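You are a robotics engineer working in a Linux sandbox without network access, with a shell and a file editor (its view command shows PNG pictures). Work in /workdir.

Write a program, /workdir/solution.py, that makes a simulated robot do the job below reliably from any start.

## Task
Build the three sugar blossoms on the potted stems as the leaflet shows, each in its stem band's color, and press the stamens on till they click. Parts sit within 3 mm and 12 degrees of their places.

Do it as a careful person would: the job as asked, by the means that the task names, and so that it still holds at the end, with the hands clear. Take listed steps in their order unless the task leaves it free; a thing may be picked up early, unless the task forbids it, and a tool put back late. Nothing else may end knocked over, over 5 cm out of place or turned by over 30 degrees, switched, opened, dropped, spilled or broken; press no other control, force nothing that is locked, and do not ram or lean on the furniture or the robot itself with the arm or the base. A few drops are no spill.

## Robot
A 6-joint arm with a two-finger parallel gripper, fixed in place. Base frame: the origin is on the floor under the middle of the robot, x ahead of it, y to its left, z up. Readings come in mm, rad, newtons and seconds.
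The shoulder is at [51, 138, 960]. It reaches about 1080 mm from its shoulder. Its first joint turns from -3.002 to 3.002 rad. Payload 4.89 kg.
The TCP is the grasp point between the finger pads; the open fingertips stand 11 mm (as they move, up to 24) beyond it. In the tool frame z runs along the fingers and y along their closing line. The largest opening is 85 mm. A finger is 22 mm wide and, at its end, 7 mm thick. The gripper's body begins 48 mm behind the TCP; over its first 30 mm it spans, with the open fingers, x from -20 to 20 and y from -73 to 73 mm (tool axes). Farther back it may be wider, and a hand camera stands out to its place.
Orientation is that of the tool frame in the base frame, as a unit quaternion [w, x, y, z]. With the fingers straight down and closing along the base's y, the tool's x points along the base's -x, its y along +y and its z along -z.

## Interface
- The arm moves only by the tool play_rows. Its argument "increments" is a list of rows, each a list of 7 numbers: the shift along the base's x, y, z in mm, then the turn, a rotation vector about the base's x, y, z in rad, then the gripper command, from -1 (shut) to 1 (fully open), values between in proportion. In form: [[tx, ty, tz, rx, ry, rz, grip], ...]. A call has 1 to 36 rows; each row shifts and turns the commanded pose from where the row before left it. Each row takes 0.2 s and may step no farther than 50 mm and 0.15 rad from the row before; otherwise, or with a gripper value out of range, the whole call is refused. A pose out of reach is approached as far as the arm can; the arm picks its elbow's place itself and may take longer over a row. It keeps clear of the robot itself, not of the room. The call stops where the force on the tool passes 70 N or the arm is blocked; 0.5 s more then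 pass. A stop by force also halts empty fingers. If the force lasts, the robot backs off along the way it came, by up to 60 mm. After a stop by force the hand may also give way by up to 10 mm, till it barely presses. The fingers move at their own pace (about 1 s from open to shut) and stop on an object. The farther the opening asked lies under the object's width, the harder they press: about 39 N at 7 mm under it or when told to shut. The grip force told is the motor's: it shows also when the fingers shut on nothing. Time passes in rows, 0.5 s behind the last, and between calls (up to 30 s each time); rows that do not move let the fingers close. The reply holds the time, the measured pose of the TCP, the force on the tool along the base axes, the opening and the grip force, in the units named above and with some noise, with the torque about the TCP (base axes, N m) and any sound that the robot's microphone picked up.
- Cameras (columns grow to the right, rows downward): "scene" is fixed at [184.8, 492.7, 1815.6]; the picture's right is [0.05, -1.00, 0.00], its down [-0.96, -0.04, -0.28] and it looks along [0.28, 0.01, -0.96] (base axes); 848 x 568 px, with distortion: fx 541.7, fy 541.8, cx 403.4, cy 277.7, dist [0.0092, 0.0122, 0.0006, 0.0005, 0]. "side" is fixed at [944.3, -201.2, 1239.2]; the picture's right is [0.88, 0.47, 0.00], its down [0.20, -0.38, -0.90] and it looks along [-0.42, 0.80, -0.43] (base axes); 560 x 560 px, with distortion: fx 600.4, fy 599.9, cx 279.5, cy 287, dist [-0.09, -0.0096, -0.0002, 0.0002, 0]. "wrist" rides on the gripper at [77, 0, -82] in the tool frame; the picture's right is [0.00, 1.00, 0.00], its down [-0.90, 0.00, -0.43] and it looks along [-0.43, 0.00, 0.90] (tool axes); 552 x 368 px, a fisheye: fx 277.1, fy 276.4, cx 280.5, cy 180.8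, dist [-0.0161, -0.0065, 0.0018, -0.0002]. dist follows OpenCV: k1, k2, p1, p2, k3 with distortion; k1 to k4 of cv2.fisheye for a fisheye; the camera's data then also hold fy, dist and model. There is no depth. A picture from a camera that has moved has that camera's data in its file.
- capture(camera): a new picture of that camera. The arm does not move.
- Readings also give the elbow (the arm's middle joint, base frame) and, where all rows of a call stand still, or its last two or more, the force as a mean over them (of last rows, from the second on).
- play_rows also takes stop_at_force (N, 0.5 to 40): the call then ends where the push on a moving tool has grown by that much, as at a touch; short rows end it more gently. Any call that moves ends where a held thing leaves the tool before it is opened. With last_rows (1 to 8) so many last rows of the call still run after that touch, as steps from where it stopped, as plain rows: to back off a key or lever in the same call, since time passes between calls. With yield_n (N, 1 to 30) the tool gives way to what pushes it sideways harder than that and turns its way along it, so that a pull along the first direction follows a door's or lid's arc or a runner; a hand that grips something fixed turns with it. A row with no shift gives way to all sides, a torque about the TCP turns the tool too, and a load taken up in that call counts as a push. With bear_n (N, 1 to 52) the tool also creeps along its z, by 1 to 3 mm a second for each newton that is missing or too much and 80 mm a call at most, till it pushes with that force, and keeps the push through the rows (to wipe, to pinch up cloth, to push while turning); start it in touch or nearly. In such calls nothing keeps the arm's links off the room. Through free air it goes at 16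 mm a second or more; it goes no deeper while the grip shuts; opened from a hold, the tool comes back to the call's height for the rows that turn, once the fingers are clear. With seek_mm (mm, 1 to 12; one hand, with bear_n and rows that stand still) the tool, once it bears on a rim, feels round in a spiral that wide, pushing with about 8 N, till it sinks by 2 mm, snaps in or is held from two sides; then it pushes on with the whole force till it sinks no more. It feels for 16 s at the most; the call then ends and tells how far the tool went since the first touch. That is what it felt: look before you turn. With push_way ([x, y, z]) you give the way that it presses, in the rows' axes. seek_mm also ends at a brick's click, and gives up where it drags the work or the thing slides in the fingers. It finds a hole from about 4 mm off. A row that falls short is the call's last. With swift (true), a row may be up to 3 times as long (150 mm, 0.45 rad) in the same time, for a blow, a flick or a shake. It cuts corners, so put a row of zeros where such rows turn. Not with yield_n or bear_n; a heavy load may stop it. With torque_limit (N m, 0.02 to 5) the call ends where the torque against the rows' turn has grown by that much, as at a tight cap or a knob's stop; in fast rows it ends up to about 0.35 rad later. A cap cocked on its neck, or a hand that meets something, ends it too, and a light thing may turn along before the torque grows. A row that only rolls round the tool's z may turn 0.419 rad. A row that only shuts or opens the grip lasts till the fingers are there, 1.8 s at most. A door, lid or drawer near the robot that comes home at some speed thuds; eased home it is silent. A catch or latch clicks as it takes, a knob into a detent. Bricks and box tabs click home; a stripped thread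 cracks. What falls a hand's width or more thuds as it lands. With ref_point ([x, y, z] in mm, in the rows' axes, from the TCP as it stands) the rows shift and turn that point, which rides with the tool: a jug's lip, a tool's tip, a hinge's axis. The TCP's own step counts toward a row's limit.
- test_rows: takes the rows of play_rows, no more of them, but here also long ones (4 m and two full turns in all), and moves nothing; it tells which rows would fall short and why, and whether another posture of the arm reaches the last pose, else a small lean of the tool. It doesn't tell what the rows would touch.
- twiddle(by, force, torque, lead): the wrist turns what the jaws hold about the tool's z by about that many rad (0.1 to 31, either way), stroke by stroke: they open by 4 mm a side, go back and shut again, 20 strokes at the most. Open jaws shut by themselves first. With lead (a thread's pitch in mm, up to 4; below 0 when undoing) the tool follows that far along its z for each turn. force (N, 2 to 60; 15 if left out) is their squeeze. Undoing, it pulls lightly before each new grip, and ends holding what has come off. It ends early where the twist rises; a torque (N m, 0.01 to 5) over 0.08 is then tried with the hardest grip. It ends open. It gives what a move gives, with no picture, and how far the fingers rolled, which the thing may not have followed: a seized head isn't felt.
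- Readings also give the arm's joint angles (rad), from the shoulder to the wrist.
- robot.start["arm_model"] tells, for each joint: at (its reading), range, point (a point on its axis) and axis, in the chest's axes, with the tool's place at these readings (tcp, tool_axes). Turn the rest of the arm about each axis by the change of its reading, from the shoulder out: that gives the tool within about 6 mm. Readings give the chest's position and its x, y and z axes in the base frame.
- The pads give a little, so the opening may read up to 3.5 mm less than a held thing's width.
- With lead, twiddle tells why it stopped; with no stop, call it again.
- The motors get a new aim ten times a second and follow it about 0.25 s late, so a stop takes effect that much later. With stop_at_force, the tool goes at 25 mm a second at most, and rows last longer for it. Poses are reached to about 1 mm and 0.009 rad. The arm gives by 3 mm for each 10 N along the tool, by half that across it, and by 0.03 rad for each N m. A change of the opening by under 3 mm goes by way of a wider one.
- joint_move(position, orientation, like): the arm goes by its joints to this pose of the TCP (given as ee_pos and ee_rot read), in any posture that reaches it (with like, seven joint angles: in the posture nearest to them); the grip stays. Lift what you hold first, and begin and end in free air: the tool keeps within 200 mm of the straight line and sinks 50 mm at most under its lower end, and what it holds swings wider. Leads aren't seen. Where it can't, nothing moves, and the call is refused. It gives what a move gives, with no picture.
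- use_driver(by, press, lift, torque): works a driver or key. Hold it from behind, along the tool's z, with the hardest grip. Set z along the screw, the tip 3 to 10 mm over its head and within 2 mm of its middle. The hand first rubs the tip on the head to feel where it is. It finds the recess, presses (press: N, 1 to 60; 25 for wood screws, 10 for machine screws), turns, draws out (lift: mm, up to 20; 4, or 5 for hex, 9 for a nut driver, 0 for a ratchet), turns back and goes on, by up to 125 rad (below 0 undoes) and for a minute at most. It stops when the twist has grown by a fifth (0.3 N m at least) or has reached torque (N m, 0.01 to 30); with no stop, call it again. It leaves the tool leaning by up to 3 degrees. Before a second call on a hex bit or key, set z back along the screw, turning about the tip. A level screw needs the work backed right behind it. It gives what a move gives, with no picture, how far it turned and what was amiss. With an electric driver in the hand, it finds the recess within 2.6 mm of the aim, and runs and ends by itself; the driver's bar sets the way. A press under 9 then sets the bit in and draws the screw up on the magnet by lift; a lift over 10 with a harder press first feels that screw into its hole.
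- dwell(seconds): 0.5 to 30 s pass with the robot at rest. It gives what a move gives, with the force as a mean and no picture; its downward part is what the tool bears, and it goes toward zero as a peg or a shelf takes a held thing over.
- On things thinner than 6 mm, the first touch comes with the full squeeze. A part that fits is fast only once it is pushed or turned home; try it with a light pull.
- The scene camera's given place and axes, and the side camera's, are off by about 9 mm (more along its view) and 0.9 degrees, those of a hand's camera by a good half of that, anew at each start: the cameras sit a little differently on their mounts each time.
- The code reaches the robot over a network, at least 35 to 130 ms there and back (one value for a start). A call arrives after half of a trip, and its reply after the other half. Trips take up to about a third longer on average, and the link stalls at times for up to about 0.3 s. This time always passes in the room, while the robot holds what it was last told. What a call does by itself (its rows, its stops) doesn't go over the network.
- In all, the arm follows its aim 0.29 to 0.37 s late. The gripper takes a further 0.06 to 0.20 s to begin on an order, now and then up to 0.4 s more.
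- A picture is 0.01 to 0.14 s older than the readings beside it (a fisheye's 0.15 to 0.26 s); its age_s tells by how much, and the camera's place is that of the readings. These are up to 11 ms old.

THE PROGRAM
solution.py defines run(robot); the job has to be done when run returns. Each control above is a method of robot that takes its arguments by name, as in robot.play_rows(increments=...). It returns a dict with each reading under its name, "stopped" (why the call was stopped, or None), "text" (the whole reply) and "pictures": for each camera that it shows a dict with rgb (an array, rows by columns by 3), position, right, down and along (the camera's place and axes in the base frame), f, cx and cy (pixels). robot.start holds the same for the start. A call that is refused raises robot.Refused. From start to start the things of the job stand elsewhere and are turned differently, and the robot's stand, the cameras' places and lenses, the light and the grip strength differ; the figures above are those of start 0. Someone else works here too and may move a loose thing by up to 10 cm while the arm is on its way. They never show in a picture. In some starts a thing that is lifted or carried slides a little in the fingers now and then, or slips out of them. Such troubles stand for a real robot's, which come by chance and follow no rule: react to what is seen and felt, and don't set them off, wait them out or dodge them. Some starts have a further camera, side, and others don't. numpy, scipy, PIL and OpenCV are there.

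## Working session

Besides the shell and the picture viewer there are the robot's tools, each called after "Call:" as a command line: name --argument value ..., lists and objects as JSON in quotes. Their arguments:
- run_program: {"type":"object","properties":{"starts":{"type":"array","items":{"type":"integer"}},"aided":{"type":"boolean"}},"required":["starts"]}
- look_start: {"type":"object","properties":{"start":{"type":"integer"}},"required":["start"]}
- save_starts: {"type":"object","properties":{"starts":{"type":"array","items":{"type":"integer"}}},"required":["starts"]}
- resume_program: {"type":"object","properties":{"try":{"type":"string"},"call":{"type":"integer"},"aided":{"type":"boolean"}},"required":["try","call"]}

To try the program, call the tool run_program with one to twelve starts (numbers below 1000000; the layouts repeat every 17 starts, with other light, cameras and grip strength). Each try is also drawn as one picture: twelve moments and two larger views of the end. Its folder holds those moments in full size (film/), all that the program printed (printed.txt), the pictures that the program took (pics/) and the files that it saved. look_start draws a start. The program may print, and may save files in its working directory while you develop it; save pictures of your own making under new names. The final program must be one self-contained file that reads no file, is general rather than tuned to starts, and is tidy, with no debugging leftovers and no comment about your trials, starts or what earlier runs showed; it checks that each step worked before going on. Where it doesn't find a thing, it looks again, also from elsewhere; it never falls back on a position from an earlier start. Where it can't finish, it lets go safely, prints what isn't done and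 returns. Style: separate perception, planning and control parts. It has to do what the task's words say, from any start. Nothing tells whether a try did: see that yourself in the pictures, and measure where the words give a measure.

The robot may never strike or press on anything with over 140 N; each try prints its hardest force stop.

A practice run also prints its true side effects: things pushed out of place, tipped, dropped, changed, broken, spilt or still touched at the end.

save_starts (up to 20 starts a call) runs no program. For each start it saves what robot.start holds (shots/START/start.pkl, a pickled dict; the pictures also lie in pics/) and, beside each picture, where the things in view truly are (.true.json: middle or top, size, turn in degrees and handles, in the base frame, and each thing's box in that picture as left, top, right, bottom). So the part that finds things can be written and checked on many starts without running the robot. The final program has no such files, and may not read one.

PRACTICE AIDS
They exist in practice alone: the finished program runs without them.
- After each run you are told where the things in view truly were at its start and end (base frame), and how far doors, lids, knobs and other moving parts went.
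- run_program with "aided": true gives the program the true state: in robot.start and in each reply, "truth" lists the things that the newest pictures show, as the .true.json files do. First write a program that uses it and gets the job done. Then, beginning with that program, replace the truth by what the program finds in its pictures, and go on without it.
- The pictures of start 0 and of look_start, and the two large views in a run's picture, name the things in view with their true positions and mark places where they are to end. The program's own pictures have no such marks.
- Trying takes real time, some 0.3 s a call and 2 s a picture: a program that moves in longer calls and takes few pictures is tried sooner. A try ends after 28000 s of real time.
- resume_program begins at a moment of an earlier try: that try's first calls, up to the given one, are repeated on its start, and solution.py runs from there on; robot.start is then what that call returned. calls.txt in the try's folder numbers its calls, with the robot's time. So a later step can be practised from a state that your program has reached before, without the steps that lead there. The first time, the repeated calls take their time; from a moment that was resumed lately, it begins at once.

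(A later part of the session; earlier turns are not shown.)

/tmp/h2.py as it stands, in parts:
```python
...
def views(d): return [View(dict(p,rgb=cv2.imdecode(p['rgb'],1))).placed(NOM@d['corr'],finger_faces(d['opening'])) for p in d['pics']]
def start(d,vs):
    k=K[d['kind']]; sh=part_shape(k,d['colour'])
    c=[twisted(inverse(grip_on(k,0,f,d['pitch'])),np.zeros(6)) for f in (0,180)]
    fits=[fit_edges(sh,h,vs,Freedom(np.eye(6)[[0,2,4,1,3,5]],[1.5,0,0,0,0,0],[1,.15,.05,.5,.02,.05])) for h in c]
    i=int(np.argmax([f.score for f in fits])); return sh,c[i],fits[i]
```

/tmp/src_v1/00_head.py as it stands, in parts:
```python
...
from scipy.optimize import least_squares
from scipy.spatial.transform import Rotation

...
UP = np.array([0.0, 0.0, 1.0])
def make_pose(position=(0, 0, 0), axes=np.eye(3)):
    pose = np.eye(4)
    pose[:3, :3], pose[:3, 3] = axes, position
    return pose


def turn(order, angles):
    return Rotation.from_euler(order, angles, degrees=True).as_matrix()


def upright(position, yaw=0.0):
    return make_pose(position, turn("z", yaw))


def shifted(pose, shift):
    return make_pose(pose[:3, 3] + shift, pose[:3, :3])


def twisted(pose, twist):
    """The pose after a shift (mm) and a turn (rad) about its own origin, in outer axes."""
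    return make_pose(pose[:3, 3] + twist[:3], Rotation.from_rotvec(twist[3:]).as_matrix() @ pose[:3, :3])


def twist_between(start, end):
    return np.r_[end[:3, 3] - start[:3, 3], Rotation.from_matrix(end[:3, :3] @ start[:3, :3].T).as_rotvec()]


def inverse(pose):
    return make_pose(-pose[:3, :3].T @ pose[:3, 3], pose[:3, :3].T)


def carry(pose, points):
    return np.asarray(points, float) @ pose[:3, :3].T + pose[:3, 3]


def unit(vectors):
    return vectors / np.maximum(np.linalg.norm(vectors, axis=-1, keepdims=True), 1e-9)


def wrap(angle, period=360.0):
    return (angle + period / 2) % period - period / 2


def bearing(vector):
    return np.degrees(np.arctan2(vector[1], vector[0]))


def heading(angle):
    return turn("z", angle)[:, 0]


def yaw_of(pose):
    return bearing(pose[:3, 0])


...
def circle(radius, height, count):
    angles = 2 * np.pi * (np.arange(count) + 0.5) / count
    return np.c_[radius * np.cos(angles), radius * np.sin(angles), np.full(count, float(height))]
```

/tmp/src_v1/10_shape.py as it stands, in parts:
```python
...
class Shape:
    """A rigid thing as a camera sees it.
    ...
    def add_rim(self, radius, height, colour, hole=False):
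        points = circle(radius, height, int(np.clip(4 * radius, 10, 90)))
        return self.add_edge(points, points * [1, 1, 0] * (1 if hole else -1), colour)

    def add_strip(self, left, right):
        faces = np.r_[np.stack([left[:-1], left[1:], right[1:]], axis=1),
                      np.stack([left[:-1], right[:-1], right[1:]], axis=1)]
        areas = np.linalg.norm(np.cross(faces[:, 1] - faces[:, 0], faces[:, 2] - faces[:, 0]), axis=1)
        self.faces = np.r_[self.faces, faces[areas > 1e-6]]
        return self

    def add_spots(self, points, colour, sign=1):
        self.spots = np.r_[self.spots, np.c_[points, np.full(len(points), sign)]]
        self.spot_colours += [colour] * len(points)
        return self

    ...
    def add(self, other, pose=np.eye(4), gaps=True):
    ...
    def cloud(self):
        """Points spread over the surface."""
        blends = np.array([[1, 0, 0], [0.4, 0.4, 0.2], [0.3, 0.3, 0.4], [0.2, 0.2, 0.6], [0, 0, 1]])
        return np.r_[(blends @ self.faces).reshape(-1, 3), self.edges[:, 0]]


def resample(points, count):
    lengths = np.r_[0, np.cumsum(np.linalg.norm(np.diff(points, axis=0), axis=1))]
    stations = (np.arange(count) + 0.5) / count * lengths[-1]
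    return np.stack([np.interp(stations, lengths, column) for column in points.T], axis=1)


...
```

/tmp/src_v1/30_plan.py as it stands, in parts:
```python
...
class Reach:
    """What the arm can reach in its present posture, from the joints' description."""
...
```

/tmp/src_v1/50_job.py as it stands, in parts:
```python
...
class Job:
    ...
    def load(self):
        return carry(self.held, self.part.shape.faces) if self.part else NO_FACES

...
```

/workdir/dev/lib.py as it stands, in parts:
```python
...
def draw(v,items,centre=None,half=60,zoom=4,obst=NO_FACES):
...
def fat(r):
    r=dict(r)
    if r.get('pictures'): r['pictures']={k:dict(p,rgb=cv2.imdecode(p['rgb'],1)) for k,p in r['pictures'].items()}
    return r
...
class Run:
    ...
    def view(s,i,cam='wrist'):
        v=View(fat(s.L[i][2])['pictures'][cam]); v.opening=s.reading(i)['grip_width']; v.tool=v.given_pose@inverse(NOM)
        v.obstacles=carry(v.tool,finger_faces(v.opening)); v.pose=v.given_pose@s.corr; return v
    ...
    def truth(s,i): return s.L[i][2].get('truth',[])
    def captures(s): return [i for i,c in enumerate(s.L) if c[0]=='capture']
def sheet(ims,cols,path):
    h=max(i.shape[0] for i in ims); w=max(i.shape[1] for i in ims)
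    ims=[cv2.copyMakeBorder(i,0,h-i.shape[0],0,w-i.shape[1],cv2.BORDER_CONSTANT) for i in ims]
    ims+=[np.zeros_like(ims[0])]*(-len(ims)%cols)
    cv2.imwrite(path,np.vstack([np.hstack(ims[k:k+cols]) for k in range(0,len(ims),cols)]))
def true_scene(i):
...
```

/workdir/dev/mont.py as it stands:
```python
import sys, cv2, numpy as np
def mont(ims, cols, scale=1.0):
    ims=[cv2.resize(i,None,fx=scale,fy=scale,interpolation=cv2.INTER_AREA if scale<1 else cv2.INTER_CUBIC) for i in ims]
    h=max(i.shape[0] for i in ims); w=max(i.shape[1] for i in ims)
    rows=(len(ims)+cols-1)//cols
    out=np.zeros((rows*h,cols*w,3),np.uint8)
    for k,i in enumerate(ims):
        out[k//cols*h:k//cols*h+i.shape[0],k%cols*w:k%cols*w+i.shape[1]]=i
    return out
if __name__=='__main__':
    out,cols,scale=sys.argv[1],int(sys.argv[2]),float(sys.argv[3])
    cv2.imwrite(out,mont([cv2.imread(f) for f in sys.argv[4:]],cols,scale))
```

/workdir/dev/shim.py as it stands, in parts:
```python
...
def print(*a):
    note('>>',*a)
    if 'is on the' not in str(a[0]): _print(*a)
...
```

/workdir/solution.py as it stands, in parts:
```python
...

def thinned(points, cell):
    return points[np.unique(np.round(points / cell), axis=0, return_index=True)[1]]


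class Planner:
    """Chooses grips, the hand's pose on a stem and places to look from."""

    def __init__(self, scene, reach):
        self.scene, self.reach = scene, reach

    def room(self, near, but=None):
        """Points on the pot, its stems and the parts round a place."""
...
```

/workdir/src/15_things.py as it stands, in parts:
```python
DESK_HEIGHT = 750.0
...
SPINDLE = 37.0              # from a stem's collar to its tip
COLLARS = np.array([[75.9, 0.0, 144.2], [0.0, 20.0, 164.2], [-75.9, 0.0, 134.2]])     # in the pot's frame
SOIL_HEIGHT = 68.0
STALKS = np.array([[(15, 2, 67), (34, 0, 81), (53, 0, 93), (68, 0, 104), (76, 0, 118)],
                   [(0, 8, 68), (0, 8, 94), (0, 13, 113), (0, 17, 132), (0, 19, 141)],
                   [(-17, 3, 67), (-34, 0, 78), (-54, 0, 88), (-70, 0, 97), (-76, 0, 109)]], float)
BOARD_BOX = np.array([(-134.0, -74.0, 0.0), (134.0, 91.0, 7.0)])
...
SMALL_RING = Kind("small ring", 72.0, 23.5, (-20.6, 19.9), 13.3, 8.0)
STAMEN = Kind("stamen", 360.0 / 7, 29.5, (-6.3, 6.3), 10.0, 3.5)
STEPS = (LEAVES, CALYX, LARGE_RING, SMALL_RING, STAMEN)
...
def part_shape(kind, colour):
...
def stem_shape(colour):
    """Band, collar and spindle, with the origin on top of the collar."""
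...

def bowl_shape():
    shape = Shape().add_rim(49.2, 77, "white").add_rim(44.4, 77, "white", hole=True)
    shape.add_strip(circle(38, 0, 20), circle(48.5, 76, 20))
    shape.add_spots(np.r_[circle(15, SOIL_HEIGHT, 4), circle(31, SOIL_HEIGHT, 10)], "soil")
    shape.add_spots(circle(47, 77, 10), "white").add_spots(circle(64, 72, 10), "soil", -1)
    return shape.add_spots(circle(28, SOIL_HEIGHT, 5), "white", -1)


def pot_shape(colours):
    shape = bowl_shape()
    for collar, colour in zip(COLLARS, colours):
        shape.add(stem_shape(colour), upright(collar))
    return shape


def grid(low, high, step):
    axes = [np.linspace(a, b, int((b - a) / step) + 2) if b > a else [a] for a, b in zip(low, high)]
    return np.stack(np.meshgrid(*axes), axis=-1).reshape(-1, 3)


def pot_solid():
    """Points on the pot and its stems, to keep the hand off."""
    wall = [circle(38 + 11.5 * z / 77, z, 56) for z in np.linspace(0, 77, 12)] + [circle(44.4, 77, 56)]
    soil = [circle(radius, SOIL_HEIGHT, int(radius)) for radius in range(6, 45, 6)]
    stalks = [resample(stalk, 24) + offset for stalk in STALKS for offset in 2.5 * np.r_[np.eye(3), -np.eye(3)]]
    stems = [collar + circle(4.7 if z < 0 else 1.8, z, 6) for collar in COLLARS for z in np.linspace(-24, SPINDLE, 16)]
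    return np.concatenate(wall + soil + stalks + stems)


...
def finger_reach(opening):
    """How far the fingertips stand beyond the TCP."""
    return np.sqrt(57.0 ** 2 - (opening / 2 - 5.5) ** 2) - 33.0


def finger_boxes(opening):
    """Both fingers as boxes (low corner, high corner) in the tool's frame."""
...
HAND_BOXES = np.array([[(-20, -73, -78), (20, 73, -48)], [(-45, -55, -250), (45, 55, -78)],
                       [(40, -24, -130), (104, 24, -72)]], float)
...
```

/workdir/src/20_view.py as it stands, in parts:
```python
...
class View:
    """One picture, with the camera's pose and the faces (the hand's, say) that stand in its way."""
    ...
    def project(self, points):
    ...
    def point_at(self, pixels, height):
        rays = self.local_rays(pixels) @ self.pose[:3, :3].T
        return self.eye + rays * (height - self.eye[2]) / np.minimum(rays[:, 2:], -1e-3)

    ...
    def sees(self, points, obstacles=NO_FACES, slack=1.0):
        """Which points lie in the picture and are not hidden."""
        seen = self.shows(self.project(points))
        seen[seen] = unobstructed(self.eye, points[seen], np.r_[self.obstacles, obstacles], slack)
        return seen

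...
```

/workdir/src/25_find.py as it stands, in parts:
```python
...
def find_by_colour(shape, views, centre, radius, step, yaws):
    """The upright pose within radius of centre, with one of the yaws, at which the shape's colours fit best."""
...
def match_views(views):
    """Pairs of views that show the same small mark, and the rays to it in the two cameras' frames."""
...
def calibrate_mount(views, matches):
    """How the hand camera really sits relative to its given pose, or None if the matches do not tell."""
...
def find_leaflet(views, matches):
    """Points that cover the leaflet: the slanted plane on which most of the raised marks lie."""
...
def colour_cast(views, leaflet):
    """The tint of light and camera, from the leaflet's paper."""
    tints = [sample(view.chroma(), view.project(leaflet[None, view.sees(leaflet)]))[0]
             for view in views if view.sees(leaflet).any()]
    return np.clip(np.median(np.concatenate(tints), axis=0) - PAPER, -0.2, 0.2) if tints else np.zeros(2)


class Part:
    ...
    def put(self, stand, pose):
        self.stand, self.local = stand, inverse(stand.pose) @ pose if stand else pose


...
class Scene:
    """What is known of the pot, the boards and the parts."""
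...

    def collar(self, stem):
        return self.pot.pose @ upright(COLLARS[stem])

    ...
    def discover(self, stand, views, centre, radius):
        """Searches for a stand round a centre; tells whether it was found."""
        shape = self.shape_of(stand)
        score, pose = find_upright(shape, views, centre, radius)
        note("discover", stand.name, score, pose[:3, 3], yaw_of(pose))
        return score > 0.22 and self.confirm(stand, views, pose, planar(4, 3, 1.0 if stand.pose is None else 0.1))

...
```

View /workdir/start0/pics/000_scene.png

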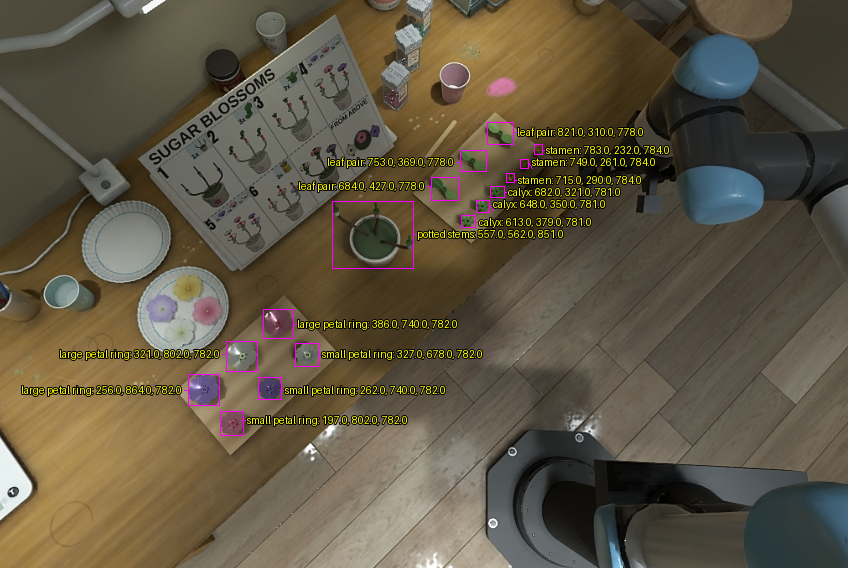

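View /workdir/start0/pics/000_side.png

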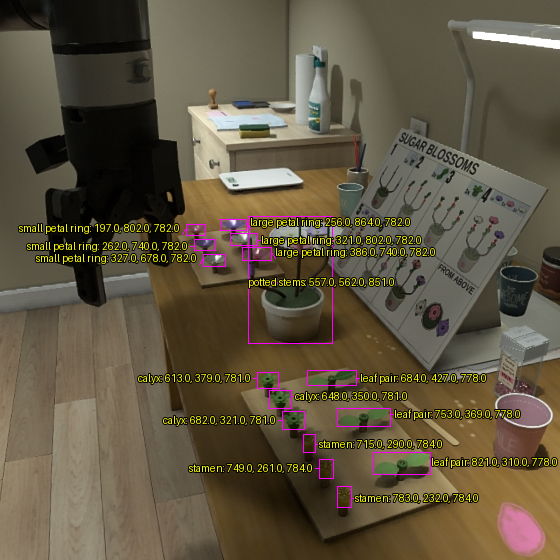

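```bash
cd /workdir && python - <<'E'
import re
p='src/15_things.py'; s=open(p).read()
s=s.replace('''COLLARS = np.array([[75.9, 0.0, 144.2], [0.0, 20.0, 164.2], [-75.9, 0.0, 134.2]])     # in the pot's frame
SOIL_HEIGHT = 68.0
STALKS = np.array([[(15, 2, 67), (34, 0, 81), (53, 0, 93), (68, 0, 104), (76, 0, 118)],
                   [(0, 8, 68), (0, 8, 94), (0, 13, 113), (0, 17, 132), (0, 19, 141)],
                   [(-17, 3, 67), (-34, 0, 78), (-54, 0, 88), (-70, 0, 97), (-76, 0, 109)]], float)''','''COLLARS = np.array([[76.1, 0.0, 144.2], [0.0, 20.0, 164.2], [-76.1, 0.0, 134.2]])     # in the pot's frame
BOWL = upright((0, 4, 0))
RIM_HEIGHT, SOIL_HEIGHT = 64.7, 60.0
STALKS = np.array([[(10, 2, 60), (34, 0, 81), (53, 0, 93), (68, 0, 104), (76, 0, 118)],
                   [(0, 8, 60), (0, 8, 94), (0, 13, 113), (0, 17, 132), (0, 19, 141)],
                   [(-10, 3, 60), (-34, 0, 78), (-54, 0, 88), (-70, 0, 97), (-76, 0, 109)]], float)''')
a=s.index('def bowl_shape'); b=s.index('def grid(')
s=s[:a]+'''def bowl_shape():
    shape = Shape().add_rim(50, RIM_HEIGHT, "white").add_rim(45, RIM_HEIGHT, "white", hole=True)
    shape.add_strip(circle(38, 0, 20), circle(49, RIM_HEIGHT - 1, 20))
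    shape.add_spots(np.r_[circle(15, SOIL_HEIGHT, 4), circle(31, SOIL_HEIGHT, 10)], "soil")
    shape.add_spots(circle(47.5, RIM_HEIGHT, 10), "white").add_spots(circle(64, SOIL_HEIGHT, 10), "soil", -1)
    return shape.add_spots(circle(28, SOIL_HEIGHT, 5), "white", -1)


def pot_shape(colours):
    shape = Shape().add(bowl_shape(), BOWL)
    for collar, colour in zip(COLLARS, colours):
        shape.add(stem_shape(colour), upright(collar))
    return shape


'''+s[b:]
s=s.replace('''    wall = [circle(38 + 11.5 * z / 77, z, 56) for z in np.linspace(0, 77, 12)] + [circle(44.4, 77, 56)]
    soil = [circle(radius, SOIL_HEIGHT, int(radius)) for radius in range(6, 45, 6)]
''','''    wall = [circle(40 + 10 * z / RIM_HEIGHT, z, 56) for z in np.linspace(0, RIM_HEIGHT, 11)] + [circle(45, RIM_HEIGHT, 56)]
    bowl = carry(BOWL, np.concatenate(wall + [circle(radius, SOIL_HEIGHT, radius) for radius in range(6, 45, 6)]))
''').replace("return np.concatenate(wall + soil + stalks + stems)","return np.concatenate([bowl] + stalks + stems)")
open(p,'w').write(s)
E
cat > /tmp/b1.py <<'E'
exec(open('/workdir/dev/lib.py').read())
ims=[]
for n in (1,2,3,4,5,6,7,8):
    R=Run(f'011_start{n}'); idx=R.captures()[:8]; views=[R.view(i) for i in idx]
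    m=match_views(views); c=calibrate_mount(views,m)
    for v in views: v.pose=v.given_pose@c
    sc=Scene(); sc.leaflet=find_leaflet(views,m); cast=colour_cast(views,sc.leaflet)
    for v in views: v.cast=cast; v.cache.clear()
    t=[x for x in R.truth(idx[0]) if x['name']=='potted stems'][0]
    fixed=View(fat(R.L[0][2])['pictures']['scene']); below=fixed.point_at([fixed.centre],750)[0]
    sc_,pose=find_by_colour(bowl_shape(),[fixed],below,700,4.0,[0]); print(n,'spot',round(float(sc_),2),pose[:2,3]-t['centre'][:2],'cast',cast,t['yaw'])
    sc.discover(sc.pot,views[:6],pose[:3,3],140)
    if n==3:
        for v in views[:6]:
            im=draw(v,[(sc.pot.body,sc.pot.pose)],sc.pot.pose[:3,3]+[0,0,100],100,2)
            c0=np.round(v.project(sc.pot.pose[:3,3]+[0,0,100])-100)
            for p in v.project(carry(sc.pot.pose,np.r_[np.concatenate([resample(s,12) for s in STALKS]),carry(BOWL,circle(40,0,30)),carry(BOWL,circle(44,60,30))])):
                q=((p-c0+.5)*2-.5).astype(int); cv2.circle(im,tuple(map(int,q)),1,(255,0,0),-1)
            ims.append(im)
sheet(ims,3,'/tmp/b1.png')
E
python /tmp/b1.py
```

```text
1 spot 0.63 [-12.09   8.75] cast [ 0.03 -0.02] 34.0
discover pot 0.65 [479.91 550.75 750.  ] 34.00
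confirm pot edge 0.45 2113.67 colour 0.75 1.00 [481.15 551.17 748.87] 33.69
2 spot 0.82 [-2.15 10.1 ] cast [ 0.05 -0.06] 130.0
discover pot 0.68 [534.85 682.1  750.  ] 130.00
confirm pot edge 0.47 2188.78 colour 0.76 1.00 [536.15 682.63 749.34] 130.11
3 spot 0.79 [-6.52 -4.52] cast [-0.   -0.02] 18.0
discover pot 0.72 [517.98 571.98 750.  ] 18.00
confirm pot edge 0.51 2121.84 colour 0.81 1.00 [519.01 573.43 749.47] 18.40
4 spot 0.74 [-33.77 -15.65] cast [0.   0.05] -10.0
discover pot 0.73 [469.23 592.35 750.  ] -10.00
confirm pot edge 0.44 2037.19 colour 0.83 1.00 [470.12 592.68 750.1 ] -9.65
5 spot 0.69 [-0.22 23.47] cast [ 0.03 -0.03] 109.0
discover pot 0.67 [616.78 707.97 750.  ] 108.00
confirm pot edge 0.48 2098.83 colour 0.75 1.00 [617.6  708.64 749.21] 108.88
6 spot 0.64 [10.07 -1.26] cast [-0.03  0.06] -121.0
discover pot 0.75 [525.57 707.24 750.  ] -121.00
confirm pot edge 0.52 2140.70 colour 0.82 1.00 [525.8  708.25 750.41] -121.52
7 spot 0.65 [ 8.81 -0.9 ] cast [ 0.01 -0.05] 47.0
discover pot 0.73 [511.31 690.6  750.  ] 48.00
confirm pot edge 0.51 2183.45 colour 0.80 1.00 [511.7  691.95 750.25] 47.11
8 spot 0.82 [-3.21 -7.73] cast [ 0.05 -0.02] 125.0
discover pot 0.70 [546.29 579.77 750.  ] 125.00
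confirm pot edge 0.50 2064.67 colour 0.82 1.00 [546.33 579.77 749.76] 125.36
```

View /tmp/b1.png

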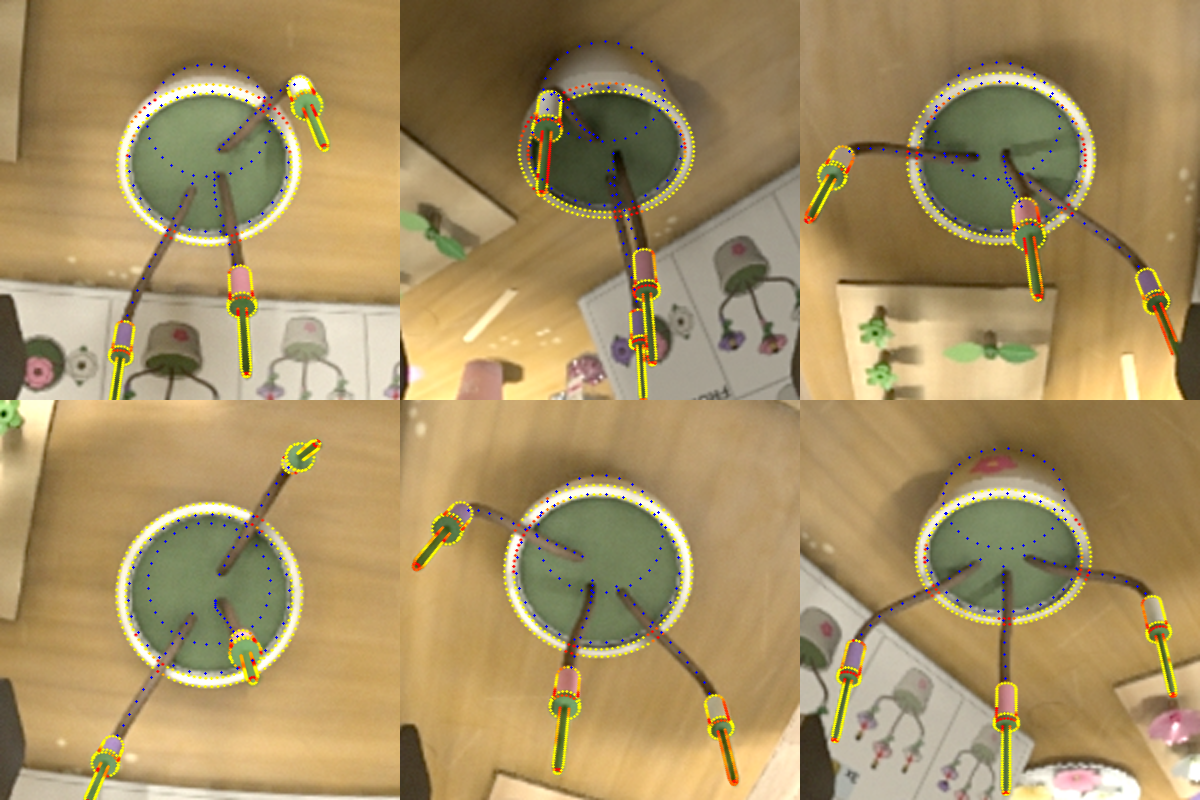

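```bash
cd /workdir && python - <<'E'
exec(open('/workdir/dev/lib.py').read())
s=pickle.load(open('shots/0/start.pkl','rb')); m=s['arm_model']
for k,v in m.items(): print(k,np.array(v).tolist() if k!='range' else v)
R=Reach(s); print(vars(R))
for i in range(17):
    sc,R=true_scene(i); s=pickle.load(open(f'shots/{i}/start.pkl','rb'))
    d=lambda p:(round(float(np.hypot(*(p[:2,3]-R.shoulder[:2])))),round(float(bearing(p[:3,3]-R.shoulder))))
    print(i,R.shoulder,'pot',d(sc.pot.pose),round(yaw_of(sc.pot.pose)),[d(b.pose) for b in sc.boards],round(yaw_of(sc.boards[0].pose)),list(s['pictures']),s['ee_pos'])
E
```

```text
at [0.06318, 0.15289, 0.0, 1.71147, 1.86454, 1.5708, 0.06318]
range [[-2.96706, 2.96706], [-1.65806, 1.95477], [0.0, 0.0], [0.03491, 2.86234], [-1.15192, 4.76475], [-2.96706, 2.96706], [-3.05433, 3.05433]]
point [[60.0, 0.0, 0.0], [51.3, 137.7, 0.0], [51.3, 137.7, 0.0], [124.2, 11.1, 420.0], [498.6, 34.8, 306.6], [490.6, 161.5, 306.6], [590.4, 167.9, 206.6]]
axis [[0.0, 0.0, 1.0], [-0.0632, 0.998, 0.0], [0.0, 0.0, 0.0], [-0.0632, 0.998, 0.0], [0.0632, -0.998, 0.0], [-0.998, -0.0632, -0.0001], [0.0001, 0.0, -1.0]]
slides [False, False, False, False, False, False, False]
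tcp [590.4, 167.9, 64.5]
tool_axes [[-1.0, -0.0002, -0.0001], [-0.0002, 1.0, 0.0], [0.0001, 0.0, -1.0]]
{'shoulder': array([ 60.1,   0. , 960. ]), 'limit': np.float64(806.8786835127306), 'offset': np.float64(133.96308), 'wrist': np.float64(99.99502037806478), 'hand': np.float64(242.10998000000004)}
0 [ 60.1   0.  960. ] pot (750, 49) -114 [(746, 27), (806, 73)] -41 ['scene', 'wrist', 'side'] [590.5, 167.8, 1024.4]
1 [ 60.1  -0.2 959.9] pot (695, 53) 34 [(665, 24), (700, 74)] -55 ['scene', 'wrist', 'side'] [307.4, 544.6, 1084.6]
2 [ 60.1   0.1 959.9] pot (828, 55) 130 [(697, 34), (809, 76)] -34 ['scene', 'wrist', 'side'] [114.7, 527.3, 1099.6]
3 [ 60.1   0.  959.9] pot (737, 52) 18 [(688, 31), (825, 78)] -50 ['scene', 'wrist', 'side'] [87.0, 595.8, 1111.9]
4 [ 59.8   0.1 960. ] pot (724, 55) -10 [(639, 33), (771, 76)] -34 ['scene', 'wrist', 'side'] [557.5, 25.5, 1105.8]
5 [ 60.   -0.1 959.9] pot (897, 52) 109 [(854, 34), (902, 70)] -47 ['scene', 'wrist', 'side'] [310.2, 397.4, 1111.4]
6 [ 60.1   0.2 959.8] pot (848, 56) -121 [(816, 41), (902, 73)] -48 ['scene', 'wrist', 'side'] [470.5, 356.6, 1044.5]
7 [ 60.2   0.1 959.9] pot (826, 57) 47 [(736, 41), (887, 75)] -39 ['scene', 'wrist', 'side'] [417.8, 385.5, 1101.1]
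8 [ 60.    0.1 959.9] pot (753, 50) 125 [(683, 27), (706, 75)] -44 ['scene', 'wrist', 'side'] [110.7, 630.8, 1039.9]
9 [ 60.    0.1 960.1] pot (777, 51) -149 [(699, 27), (749, 70)] -56 ['scene', 'wrist', 'side'] [432.1, 325.7, 1052.4]
10 [ 60.    0.  959.9] pot (769, 54) -158 [(706, 32), (802, 73)] -60 ['scene', 'wrist', 'side'] [223.3, 596.5, 1026.7]
11 [ 60.   0. 960.] pot (770, 49) -89 [(747, 28), (749, 75)] -45 ['scene', 'wrist', 'side'] [559.1, 45.2, 1098.6]
12 [ 60.    0.  959.9] pot (858, 41) -164 [(863, 21), (820, 63)] -41 ['scene', 'wrist', 'side'] [506.8, 357.5, 1079.1]
13 [ 60.    0.  959.8] pot (855, 53) -109 [(779, 31), (886, 72)] -39 ['scene', 'wrist', 'side'] [186.4, 553.2, 1022.3]
14 [ 60.    0.  960.1] pot (846, 51) 32 [(797, 28), (856, 68)] -40 ['scene', 'wrist', 'side'] [469.6, 190.6, 1055.8]
15 [ 60.1   0.  959.9] pot (827, 52) 19 [(718, 32), (842, 70)] -42 ['scene', 'wrist', 'side'] [60.3, 607.9, 1058.2]
16 [ 60.1   0.1 960.1] pot (719, 50) 76 [(695, 29), (728, 76)] -46 ['scene', 'wrist', 'side'] [267.0, 523.2, 1025.9]
```

```bash
cd /workdir && python - <<'E'
p='src/15_things.py'; s=open(p).read()
s=s.replace('''def pot_solid():''','''def thinned(points, cell):
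    return points[np.unique(np.round(points / cell), axis=0, return_index=True)[1]]


@functools.lru_cache(maxsize=None)
def part_solid(kind):
    filaments = circle(6, 18, 7) if kind is STAMEN else np.zeros((0, 3))
    return thinned(np.r_[part_shape(kind, "green").cloud(), filaments], 3)


def pot_solid():''')
open(p,'w').write(s)
p='src/25_find.py'; s=open(p).read()
s=s.replace('''    def collar(self, stem):''','''    def solid(self, but=None):
        """Points on all that the hand has to keep off."""
        stands = [carry(stand.pose, stand.solid) for stand in [self.pot] + self.boards]
        parts = [carry(part.pose, part_solid(part.kind)) for part in self.parts if part is not but and part.local is not None]
        return np.concatenate(stands + parts + [self.leaflet])

    def collar(self, stem):''')
open(p,'w').write(s)
E
cat > src/30_plan.py <<'E'

# ======================================================================================
# Planning
# ======================================================================================

FINGERS_DOWN = np.diag([-1.0, 1.0, -1.0])
TRANSIT_HEIGHT = DESK_HEIGHT + 258      # hand and load pass over the finished blossoms
FULL_OPENING = 85.0
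RELEASE_PLAY = 6.0
LINK_RADIUS = 60.0
LEAST_GAP = 6.0


def tool_axes(yaw, pitch=0.0):
    """Fingers down, closing across the bearing yaw, with the camera behind them; pitch swings them forward."""
    return turn("ZY", [yaw, -pitch]) @ FINGERS_DOWN


def tool_yaw(tool):
    return bearing(tool[:3, 1]) - 90


class Reach:
    """What the arm can reach in its present posture, from the joints' description."""

    def __init__(self, start):
        model, chest = start["arm_model"], np.array(start["chest position"], float)
        points, across = np.array(model["point"], float), np.array(model["axis"][1], float)
        self.shoulder = chest + points[0]
        self.upper_arm, self.forearm = (np.linalg.norm(np.cross(points[a] - points[b], across)) for a, b in ((3, 0), (4, 3)))
        self.offset = (points[5] - points[0]) @ across
        tool_z = np.array(model["tool_axes"], float)[2]
        self.wrist = np.linalg.norm(np.cross(points[6] - points[5], tool_z))
        self.hand = (np.array(model["tcp"]) - points[5]) @ tool_z

    def wrist_joints(self, tool):
        """The first joint's angle, and the places of the three wrist joints relative to the shoulder."""
        last = tool[:3, 3] - self.hand * tool[:3, 2] - self.shoulder
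        swing = bearing(last) - np.degrees(np.arcsin(min(self.offset / np.hypot(*last[:2]), 1)))
        across = heading(swing + 90)
        middle = last - self.wrist * unit(np.cross(tool[:3, 2], across))
        return swing, np.array([middle - self.offset * across, middle, last])

    def swing(self, tool):
        return self.wrist_joints(tool)[0]

    def spare(self, tool):
        """How much farther the arm could stretch."""
        return self.upper_arm + self.forearm - 6 - np.linalg.norm(self.wrist_joints(tool)[1][0])

    def roll(self, tool):
        """About the last joint's angle."""
        return wrap(tool_yaw(tool) - self.swing(tool))

    def allows(self, tool):
        return self.spare(tool) > 0 and abs(self.roll(tool)) < 166

    def links(self, tool):
        """Points along the middle of wrist and forearm."""
        swing, joints = self.wrist_joints(tool)
        stretch = np.linalg.norm(joints[0])
        along = (stretch ** 2 + self.upper_arm ** 2 - self.forearm ** 2) / (2 * stretch)
        bend = np.sqrt(max(self.upper_arm ** 2 - along ** 2, 0))
        elbow = along * unit(joints[0]) + bend * np.cross(unit(joints[0]), heading(swing + 90))
        return self.shoulder + np.r_[np.linspace(elbow, joints[0], 7), np.linspace(joints[0], joints[1], 3), joints[2:]]

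    def pulled_in(self, tool):
        """The pose, drawn toward the robot as far as it takes to reach it."""
        for _ in range(8):
            if self.spare(tool) > -0.3:
                break
            tool = shifted(tool, self.spare(tool) * heading(self.swing(tool)))
        return tool

    def path(self, start, end, step):
        """Poses on the straight way, pulled into reach, turning so that the last joint keeps off its stops."""
        yaws = [self.swing(tool) + self.roll(tool) for tool in (start, end)]
        first, last = (make_pose(tool[:3, 3], turn("z", -yaw) @ tool[:3, :3]) for tool, yaw in zip((start, end), yaws))
        twist = twist_between(first, last)
        swing = np.radians(abs(yaws[1] - yaws[0])) + np.linalg.norm(twist[3:])
        count = int(max(np.linalg.norm(twist[:3]) / step, swing / 0.13)) + 1
        poses = []
        for share in np.arange(1, count + 1) / count:
            pose = twisted(first, share * twist)
            pose[:3, :3] = turn("z", yaws[0] + share * (yaws[1] - yaws[0])) @ pose[:3, :3]
            poses.append(self.pulled_in(pose))
        return poses


def at_height(pose, height):
    return shifted(pose, (height - pose[2, 3]) * UP)


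def clearance(tool, boxes, points):
    """The least distance between boxes on the tool and points in the room, up to 30 mm."""
    local = carry(inverse(tool), points)
    local = local[np.all((local > boxes[:, 0].min(axis=0) - 30) & (local < boxes[:, 1].max(axis=0) + 30), axis=1), None]
    outside = np.maximum(np.maximum(boxes[:, 0] - local, local - boxes[:, 1]), 0)
    return np.sqrt(np.min(np.sum(outside ** 2, axis=-1), initial=30 ** 2))


def width_of(kind):
    return kind.span[1] - kind.span[0]


def approach_opening(kind):
    return min(width_of(kind) + 12, FULL_OPENING)


def lift_off(kind):
    """How far a seated part has to rise to be clear of the spindle."""
    return SPINDLE - kind.seat + 2


def grip_on(kind, spin, flip, pitch, depth):
    """The tool's pose in the part's frame, for one of the grips that its symmetry allows."""
    depth += 6 * abs(np.sin(np.radians(pitch)))
    touch = make_pose((0, sum(kind.span) / 2, kind.level), tool_axes(flip, pitch))
    return upright((0, 0, 0), spin) @ touch @ make_pose((0, 0, depth - finger_reach(width_of(kind))))


class Planner:
    """Chooses grips, the hand's pose on a stem and places to look from."""

    def __init__(self, scene, reach):
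        self.scene, self.reach = scene, reach

    def round_stem(self, part, stem):
        """The obstacles, without that stem's own blossom."""
        points = self.scene.solid(but=part)
        local = carry(inverse(self.scene.collar(stem)), points)
        return points[(np.linalg.norm(local[:, :2], axis=1) > 39) | (local[:, 2] < -30)]

    def round_part(self, part):
        """The obstacles, with the desk under the part."""
        below = np.r_[part.pose[:2, 3], DESK_HEIGHT]
        desk = [grid(below - (size, size, 0), below + (size, size, 0), size / 10) for size in (70, 220)]
        return np.concatenate([self.scene.solid(but=part)] + desk)

    def gap(self, tool, opening, points):
        """How far hand and arm stay from the points; the fingers, whose place is known best, count 5 mm more."""
        links = cdist(self.reach.links(tool), points).min() - LINK_RADIUS
        return min(clearance(tool, finger_boxes(opening), points) + 5, clearance(tool, HAND_BOXES, points), links)

    def strain(self, tool, opening, closed, lift, points):
        """What it costs to come down to a pose, the last lift mm plumb; infinite where the arm can't."""
        if not (self.reach.allows(tool) and self.reach.allows(shifted(tool, lift * UP))):
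            return np.inf
        gap = self.gap(tool, closed, points)
        for rise in np.arange(0, TRANSIT_HEIGHT - tool[2, 3] + 1, 22.0):
            if gap < LEAST_GAP:
                return np.inf
            gap = min(gap, self.gap(self.reach.pulled_in(shifted(tool, rise * UP)), opening, points))
        outward = abs(wrap(tool_yaw(tool) - bearing(tool[:3, 3] - self.reach.shoulder)))
        stretch = max(25 - self.reach.spare(shifted(tool, lift * UP)), 0)
        return (outward / 70) ** 2 + (max(16 - gap, 0) / 5) ** 2 + (stretch / 20) ** 2 if gap >= LEAST_GAP else np.inf

    def placings(self, part, stem, held, points):
        """The cost of putting a held part on its stem, for each of its spins."""
        seat, width = self.scene.seat(part.kind, stem), width_of(part.kind)
        for spin in np.arange(0, 359, part.kind.period):
            tool = seat @ upright((0, 0, 0), spin) @ inverse(held)
            yield self.strain(tool, width + RELEASE_PLAY, width, lift_off(part.kind) + 8, points), spin

    def choose_grip(self, part, stem):
        """The tool's pose in the part's frame that suits both the pick and the stem, or None."""
        kind, seated = part.kind, part.stand is self.scene.pot
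        here = self.round_stem(part, stem) if seated else self.round_part(part)
        there, lift = self.round_stem(part, stem), lift_off(kind) + 4 if seated else 22
        best = np.inf, None
        depths = [kind.depth] + [depth for depth in (6.0, 3.5) if depth < kind.depth]
        for pitch, depth, flip in itertools.product((0, 8, -8, 15, -15, 22, -22, 29, -29, 36), depths, (0, 180)):
            cost = (pitch / (9 if kind in (SMALL_RING, STAMEN) else 13)) ** 2 + (kind.depth - depth)
            if cost < best[0]:
                cost += min(self.placings(part, stem, inverse(grip_on(kind, 0, flip, pitch, depth)), there))[0]
            for spin in np.arange(0, 359, kind.period) if cost < best[0] else ():
                grip = grip_on(kind, spin, flip, pitch, depth)
                total = cost + self.strain(part.pose @ grip, approach_opening(kind), width_of(kind), lift, here)
                if total < best[0]:
                    best = total, grip
        note("grip cost", best[0])
        return best[1]

    def choose_spin(self, part, stem, held):
        cost, spin = min(self.placings(part, stem, held, self.round_stem(part, stem)))
        return spin if np.isfinite(cost) else None

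    def release_rise(self, part, tool):
        """How far above the seated pose the fingers have to stay to open clear of the parts below."""
        points = self.scene.solid(but=part)
        points = points[points[:, 2] < tool[2, 3] + 5]
        boxes = np.r_[finger_boxes(width_of(part.kind) + RELEASE_PLAY), finger_boxes(width_of(part.kind))]
        return next((rise for rise in np.arange(0.8, 9) if clearance(shifted(tool, rise * UP), boxes, points) > 1.2), 9)

    def viewpoint(self, camera, targets, yaw, side, pitches):
        """A pose of the tool, high enough to travel, whose camera sees the targets from side mm across its bearing."""
        best = -np.inf, None
        middle, points = targets.mean(axis=0), self.scene.solid()
        for rank, (pitch, ahead, across) in enumerate(itertools.product(pitches, (10, -15, 35, -50), (side, 1.35 * side))):
            place = middle + ahead * heading(yaw) + across * heading(yaw + 90)
            tool = self.reach.pulled_in(make_pose((*place[:2], TRANSIT_HEIGHT), tool_axes(yaw, pitch)))
            if abs(self.reach.roll(tool)) > 160:
                tool = self.reach.pulled_in(make_pose(tool[:3, 3], turn("z", -np.sign(self.reach.roll(tool)) * 20) @ tool[:3, :3]))
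            worth = (10 * camera.sees(carry(inverse(tool), targets)).mean() - 0.04 * rank
                     - np.linalg.norm(tool[:2, 3] - place[:2]) / 40)
            if worth > best[0]:
                worth -= 10 * max(18 - self.gap(tool, FULL_OPENING, points), 0)
            if worth > best[0]:
                best = worth, tool
        return best[1]

    def overview(self, mount, target, yaw, pitch, distance):
        """A pose of the tool, high enough to travel, whose camera faces the target."""
        camera = make_pose(axes=tool_axes(yaw, pitch)) @ mount
        back = max(distance, (TRANSIT_HEIGHT + camera[2, 3] - target[2]) / max(-camera[2, 2], 0.3))
        return self.reach.pulled_in(make_pose(target - back * camera[:3, 2] - camera[:3, 3], tool_axes(yaw, pitch)))
E
sed -i 's/^from scipy.spatial.transform import Rotation/from scipy.spatial.distance import cdist\nfrom scipy.spatial.transform import Rotation/' src/00_head.py
cat > dev/planeval.py <<'E'
exec(open('/workdir/dev/lib.py').read())
costs=[]
def note(*a): costs.append(a[1])
def play(sc,R,order=(0,2,1)):
    P=Planner(sc,R); out=[]; rng=np.random.default_rng(1)
    for kind in STEPS:
        for stem in order:
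            c=[p for p in sc.parts if p.kind is kind and p.stand is not sc.pot]; part=c[rng.integers(len(c))]
            g=P.choose_grip(part,stem)
            if g is None: out.append('%s%d:NONE'%(kind.name[:2],stem)); part.put(sc.pot,sc.seat(kind,stem)); continue
            pitch=np.degrees(np.arcsin(np.clip(-g[2,0],-1,1)))
            sp=P.choose_spin(part,stem,inverse(g)); seated=sc.seat(kind,stem)@upright((0,0,0),sp)@g; part.local=None; rise=P.release_rise(part,seated)
            part.put(sc.pot,sc.seat(kind,stem)@upright((0,0,0),sp))
            if abs(pitch)>1 or costs[-1]>3 or rise>1: out.append('%s%d:p%.0f c%.0f'%(kind.name[:2],stem,pitch,costs[-1])+(' r%.0f'%rise if rise>1 else ''))
    return out
def leaflet(sc,back=110):
    y=yaw_of(sc.boards[0].pose); T=upright(sc.pot.pose[:3,3]+back*heading(y+90),y)@make_pose(axes=turn('x',60))
    sc.leaflet=carry(T,grid((-210,0,0),(210,300,0),10))
if __name__=='__main__':
  for i in range(17):
    sc,R=true_scene(i); leaflet(sc); t=time.time(); o=play(sc,R); print(i,'%.0fs'%(time.time()-t),' | '.join(o))
E
python dev/planeval.py
```

```text
0 5s sm0:p-0 c0 r3 | sm2:p-0 c0 r3 | sm1:p-0 c0 r3 | st0:p-0 c1 r2 | st2:p-0 c1 r2 | st1:p-0 c1 r2
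1 5s sm0:p-0 c0 r3 | sm2:p-0 c0 r3 | sm1:p-0 c0 r3 | st0:p-0 c1 r2 | st2:p-0 c1 r2 | st1:p-0 c1 r2
2 5s sm0:p-0 c0 r3 | sm2:p-0 c0 r3 | sm1:p-0 c0 r3 | st0:p-0 c1 r2 | st2:p-0 c1 r2 | st1:p-0 c1 r2
3 6s la0:p8 c1 | sm0:p-0 c0 r3 | sm2:p-0 c0 r3 | sm1:p-0 c0 r3 | st0:p-0 c1 r2 | st2:p-0 c1 r2 | st1:p-0 c1 r2
4 6s sm0:p-0 c0 r3 | sm2:p-0 c0 r3 | sm1:p-0 c0 r3 | st2:p-0 c1 r2
5 4s le0:p-22 c16 | le2:p8 c3 | le1:p8 c3 | ca0:p15 c3 | ca1:p8 c1 | la0:p22 c3 | la2:p8 c1 | la1:p8 c0 | sm0:p15 c3 r7 | sm2:p-0 c0 r3 | sm1:p8 c1 r6 | st0:p15 c5 r4 | st2:p-0 c1 r2 | st1:p8 c2 r3
6 5s le2:p8 c11 | ca2:p15 c2 r2 | la0:p22 c3 | la2:p15 c1 | sm0:p-0 c0 r3 | sm2:p8 c2 r6 | sm1:p8 c1 r6 | st0:p-0 c1 r2 | st2:p8 c4 r4 | st1:p-0 c1 r2
7 4s le0:p8 c3 | ca0:p8 c2 | la0:p15 c2 | la2:p8 c1 | sm0:p8 c1 r6 | sm2:p-0 c0 r3 | sm1:p-0 c0 r3 | st0:p8 c2 r2 | st2:p-0 c1 r2 | st1:p-0 c1 r2
8 5s le1:p-0 c3 | sm0:p-0 c0 r3 | sm2:p-0 c0 r3 | sm1:p-0 c0 r3 | st0:p-0 c1 r2 | st2:p-0 c1 r2 | st1:p-0 c1 r2
9 5s sm0:p-0 c0 r3 | sm2:p-0 c0 r3 | sm1:p-0 c0 r3 | st0:p-0 c1 r2 | st2:p-0 c1 r2 | st1:p-0 c1 r2
10 5s sm0:p-0 c0 r3 | sm2:p-0 c0 r3 | sm1:p-0 c0 r3 | st0:p-0 c1 r2 | st2:p-0 c1 r2
11 5s sm0:p-0 c0 r3 | sm2:p-0 c0 r3 | sm1:p-0 c0 r3
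12 4s le2:p-15 c12 | ca2:p15 c2 r2 | la2:p15 c1 | sm0:p-0 c0 r3 | sm2:p15 c3 r7 | sm1:p-0 c0 r3 | st0:p-0 c1 r2 | st2:p15 c4 r4 | st1:p-0 c1 r2
13 4s le2:p-15 c9 | ca2:p15 c2 r2 | la0:p15 c2 | la2:p15 c1 | sm0:p-0 c0 r3 | sm2:p15 c3 r7 | sm1:p-0 c1 r3 | st0:p-0 c1 r2 | st2:p15 c4 r4 | st1:p-0 c2 r2
14 4s le0:p8 c3 | ca0:p15 c2 | la0:p15 c1 | sm0:p8 c2 r6 | sm2:p-0 c0 r3 | sm1:p-0 c0 r3 | st0:p8 c4 r2 | st2:p-0 c1 r2 | st1:p-0 c1 r2
15 4s le0:p8 c2 | ca0:p8 c1 | la0:p8 c0 | sm0:p8 c1 r6 | sm2:p-0 c0 r3 | sm1:p-0 c0 r3 | st0:p8 c2 r2 | st2:p-0 c1 r2 | st1:p-0 c1 r2
16 5s sm0:p-0 c0 r3 | sm2:p-0 c0 r3 | sm1:p-0 c0 r3 | st0:p-0 c1 r2 | st2:p-0 c1 r2 | st1:p-0 c1 r2
```

```bash
cd /workdir && cat > /tmp/p2.py <<'E'
__name__='x'
exec(open('/workdir/dev/planeval.py').read())
for dist in (900,930,970):
  for yaw in range(0,360,20):
    sc,R=true_scene(5); b=bearing(sc.pot.pose[:3,3]-R.shoulder); sc.pot.pose=upright(np.r_[R.shoulder[:2],750]+dist*heading(b),b+yaw); leaflet(sc,85)
    o=[x for x in play(sc,R) if 'NONE' in x or int(x.split(' c')[1].split()[0])>9]
    if o: print(dist,yaw,' | '.join(o))
E
timeout 560 python /tmp/p2.py
```

```text
900 0 le0:NONE
900 20 le0:p-22 c18
900 40 le0:p-22 c17
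900 60 le0:p-22 c17
900 80 le0:NONE
900 100 le2:NONE
900 120 le2:NONE
900 140 le2:NONE
900 160 le2:NONE
900 180 le2:NONE
900 200 le2:NONE
900 220 le2:NONE
900 240 le2:NONE
900 260 le2:NONE | le1:NONE
900 280 le0:NONE | le1:NONE
900 300 le0:p-22 c17
900 320 le0:p-22 c17
900 340 le0:NONE
930 0 le0:NONE | sm0:p29 c11 r9 | st0:p29 c14 r8
930 20 le0:NONE | sm0:p29 c11 r9 | st0:p29 c14 r7
930 40 le0:NONE | sm0:p29 c10 r9 | st0:p29 c13 r7
930 60 le0:NONE
930 80 le0:NONE | le2:NONE | le1:NONE
930 100 le0:NONE | le2:NONE | le1:p36 c14
930 120 le2:NONE
930 140 le2:NONE | ca2:p22 c11 | sm2:p29 c11 r9 | st2:p29 c13 r7
930 160 le2:NONE | ca2:p29 c12 | sm2:p29 c11 r9 | st2:p29 c13 r7
930 180 le2:NONE | ca2:p29 c13 | sm2:p29 c12 r9 | st2:p29 c14 r7
930 200 le2:NONE | ca2:p29 c13 | sm2:p29 c12 r9 | st2:p29 c14 r7
930 220 le2:NONE | sm2:p29 c13 r9 | st2:p29 c14 r8
930 240 le2:NONE | le1:p36 c13
930 260 le0:NONE | le2:NONE | le1:NONE
930 280 le0:NONE | le2:NONE | le1:NONE
930 300 le0:NONE | le1:p36 c13
930 320 le0:NONE | sm0:p29 c11 r9 | st0:p29 c13 r7
930 340 le0:NONE | sm0:p29 c11 r9 | st0:p29 c14 r7
970 0 le0:NONE | ca0:NONE | la0:NONE | sm0:NONE | st0:NONE
970 20 le0:NONE | ca0:NONE | la0:NONE | sm0:NONE | st0:NONE
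970 40 le0:NONE | ca0:p36 c11 r5 | la0:p36 c10 | sm0:p36 c17 r9 | st0:p36 c20 r8
970 60 le0:NONE | le1:p36 c13 | ca0:p36 c11 r5 | sm0:p36 c17 r9 | st0:p29 c14 r7
970 80 le0:NONE | le2:NONE | le1:NONE | sm0:p29 c11 r9 | st0:p22 c10 r6
970 100 le0:NONE | le2:NONE | le1:NONE
970 120 le2:NONE | le1:p36 c13 | ca2:p36 c14 r3 | la2:p36 c16 | sm2:p29 c17 r8 | st2:p29 c14 r7
970 140 le2:NONE | ca2:p36 c15 r3 | la2:p36 c16 | sm2:p36 c22 r9 | st2:p36 c22 r8
970 160 le2:NONE | ca2:NONE | la2:NONE | sm2:NONE | st2:p36 c23 r8
970 180 le2:NONE | ca2:NONE | la2:NONE | sm2:NONE | st2:NONE
970 200 le2:NONE | ca2:NONE | la2:NONE | sm2:NONE | st2:p36 c24 r8
970 220 le2:NONE | le1:p36 c12 | ca2:NONE | la2:NONE | sm2:NONE | sm1:p29 c10 r9 | st2:p36 c21 r8 | st1:p29 c13 r8
970 240 le2:NONE | le1:NONE | sm2:p29 c13 r9 | sm1:p29 c11 r9 | st2:p29 c14 r8 | st1:p29 c13 r8
970 260 le0:NONE | le2:NONE | le1:NONE | sm1:p29 c11 r9 | st1:p29 c13 r7
970 280 le0:NONE | le2:NONE | le1:NONE | sm0:p29 c11 r9 | sm1:p29 c11 r9 | st0:p22 c10 r6 | st1:p29 c13 r7
970 300 le0:NONE | le1:NONE | sm0:p29 c14 r8 | sm1:p29 c11 r9 | st0:p29 c14 r8 | st1:p29 c13 r8
970 320 le0:NONE | le1:p36 c11 | ca0:NONE | la0:p36 c17 | sm0:p36 c18 r9 | sm1:p29 c10 r9 | st0:p36 c20 r9 | st1:p29 c13 r8
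970 340 le0:NONE | ca0:NONE | la0:NONE | sm0:NONE | st0:NONE
```

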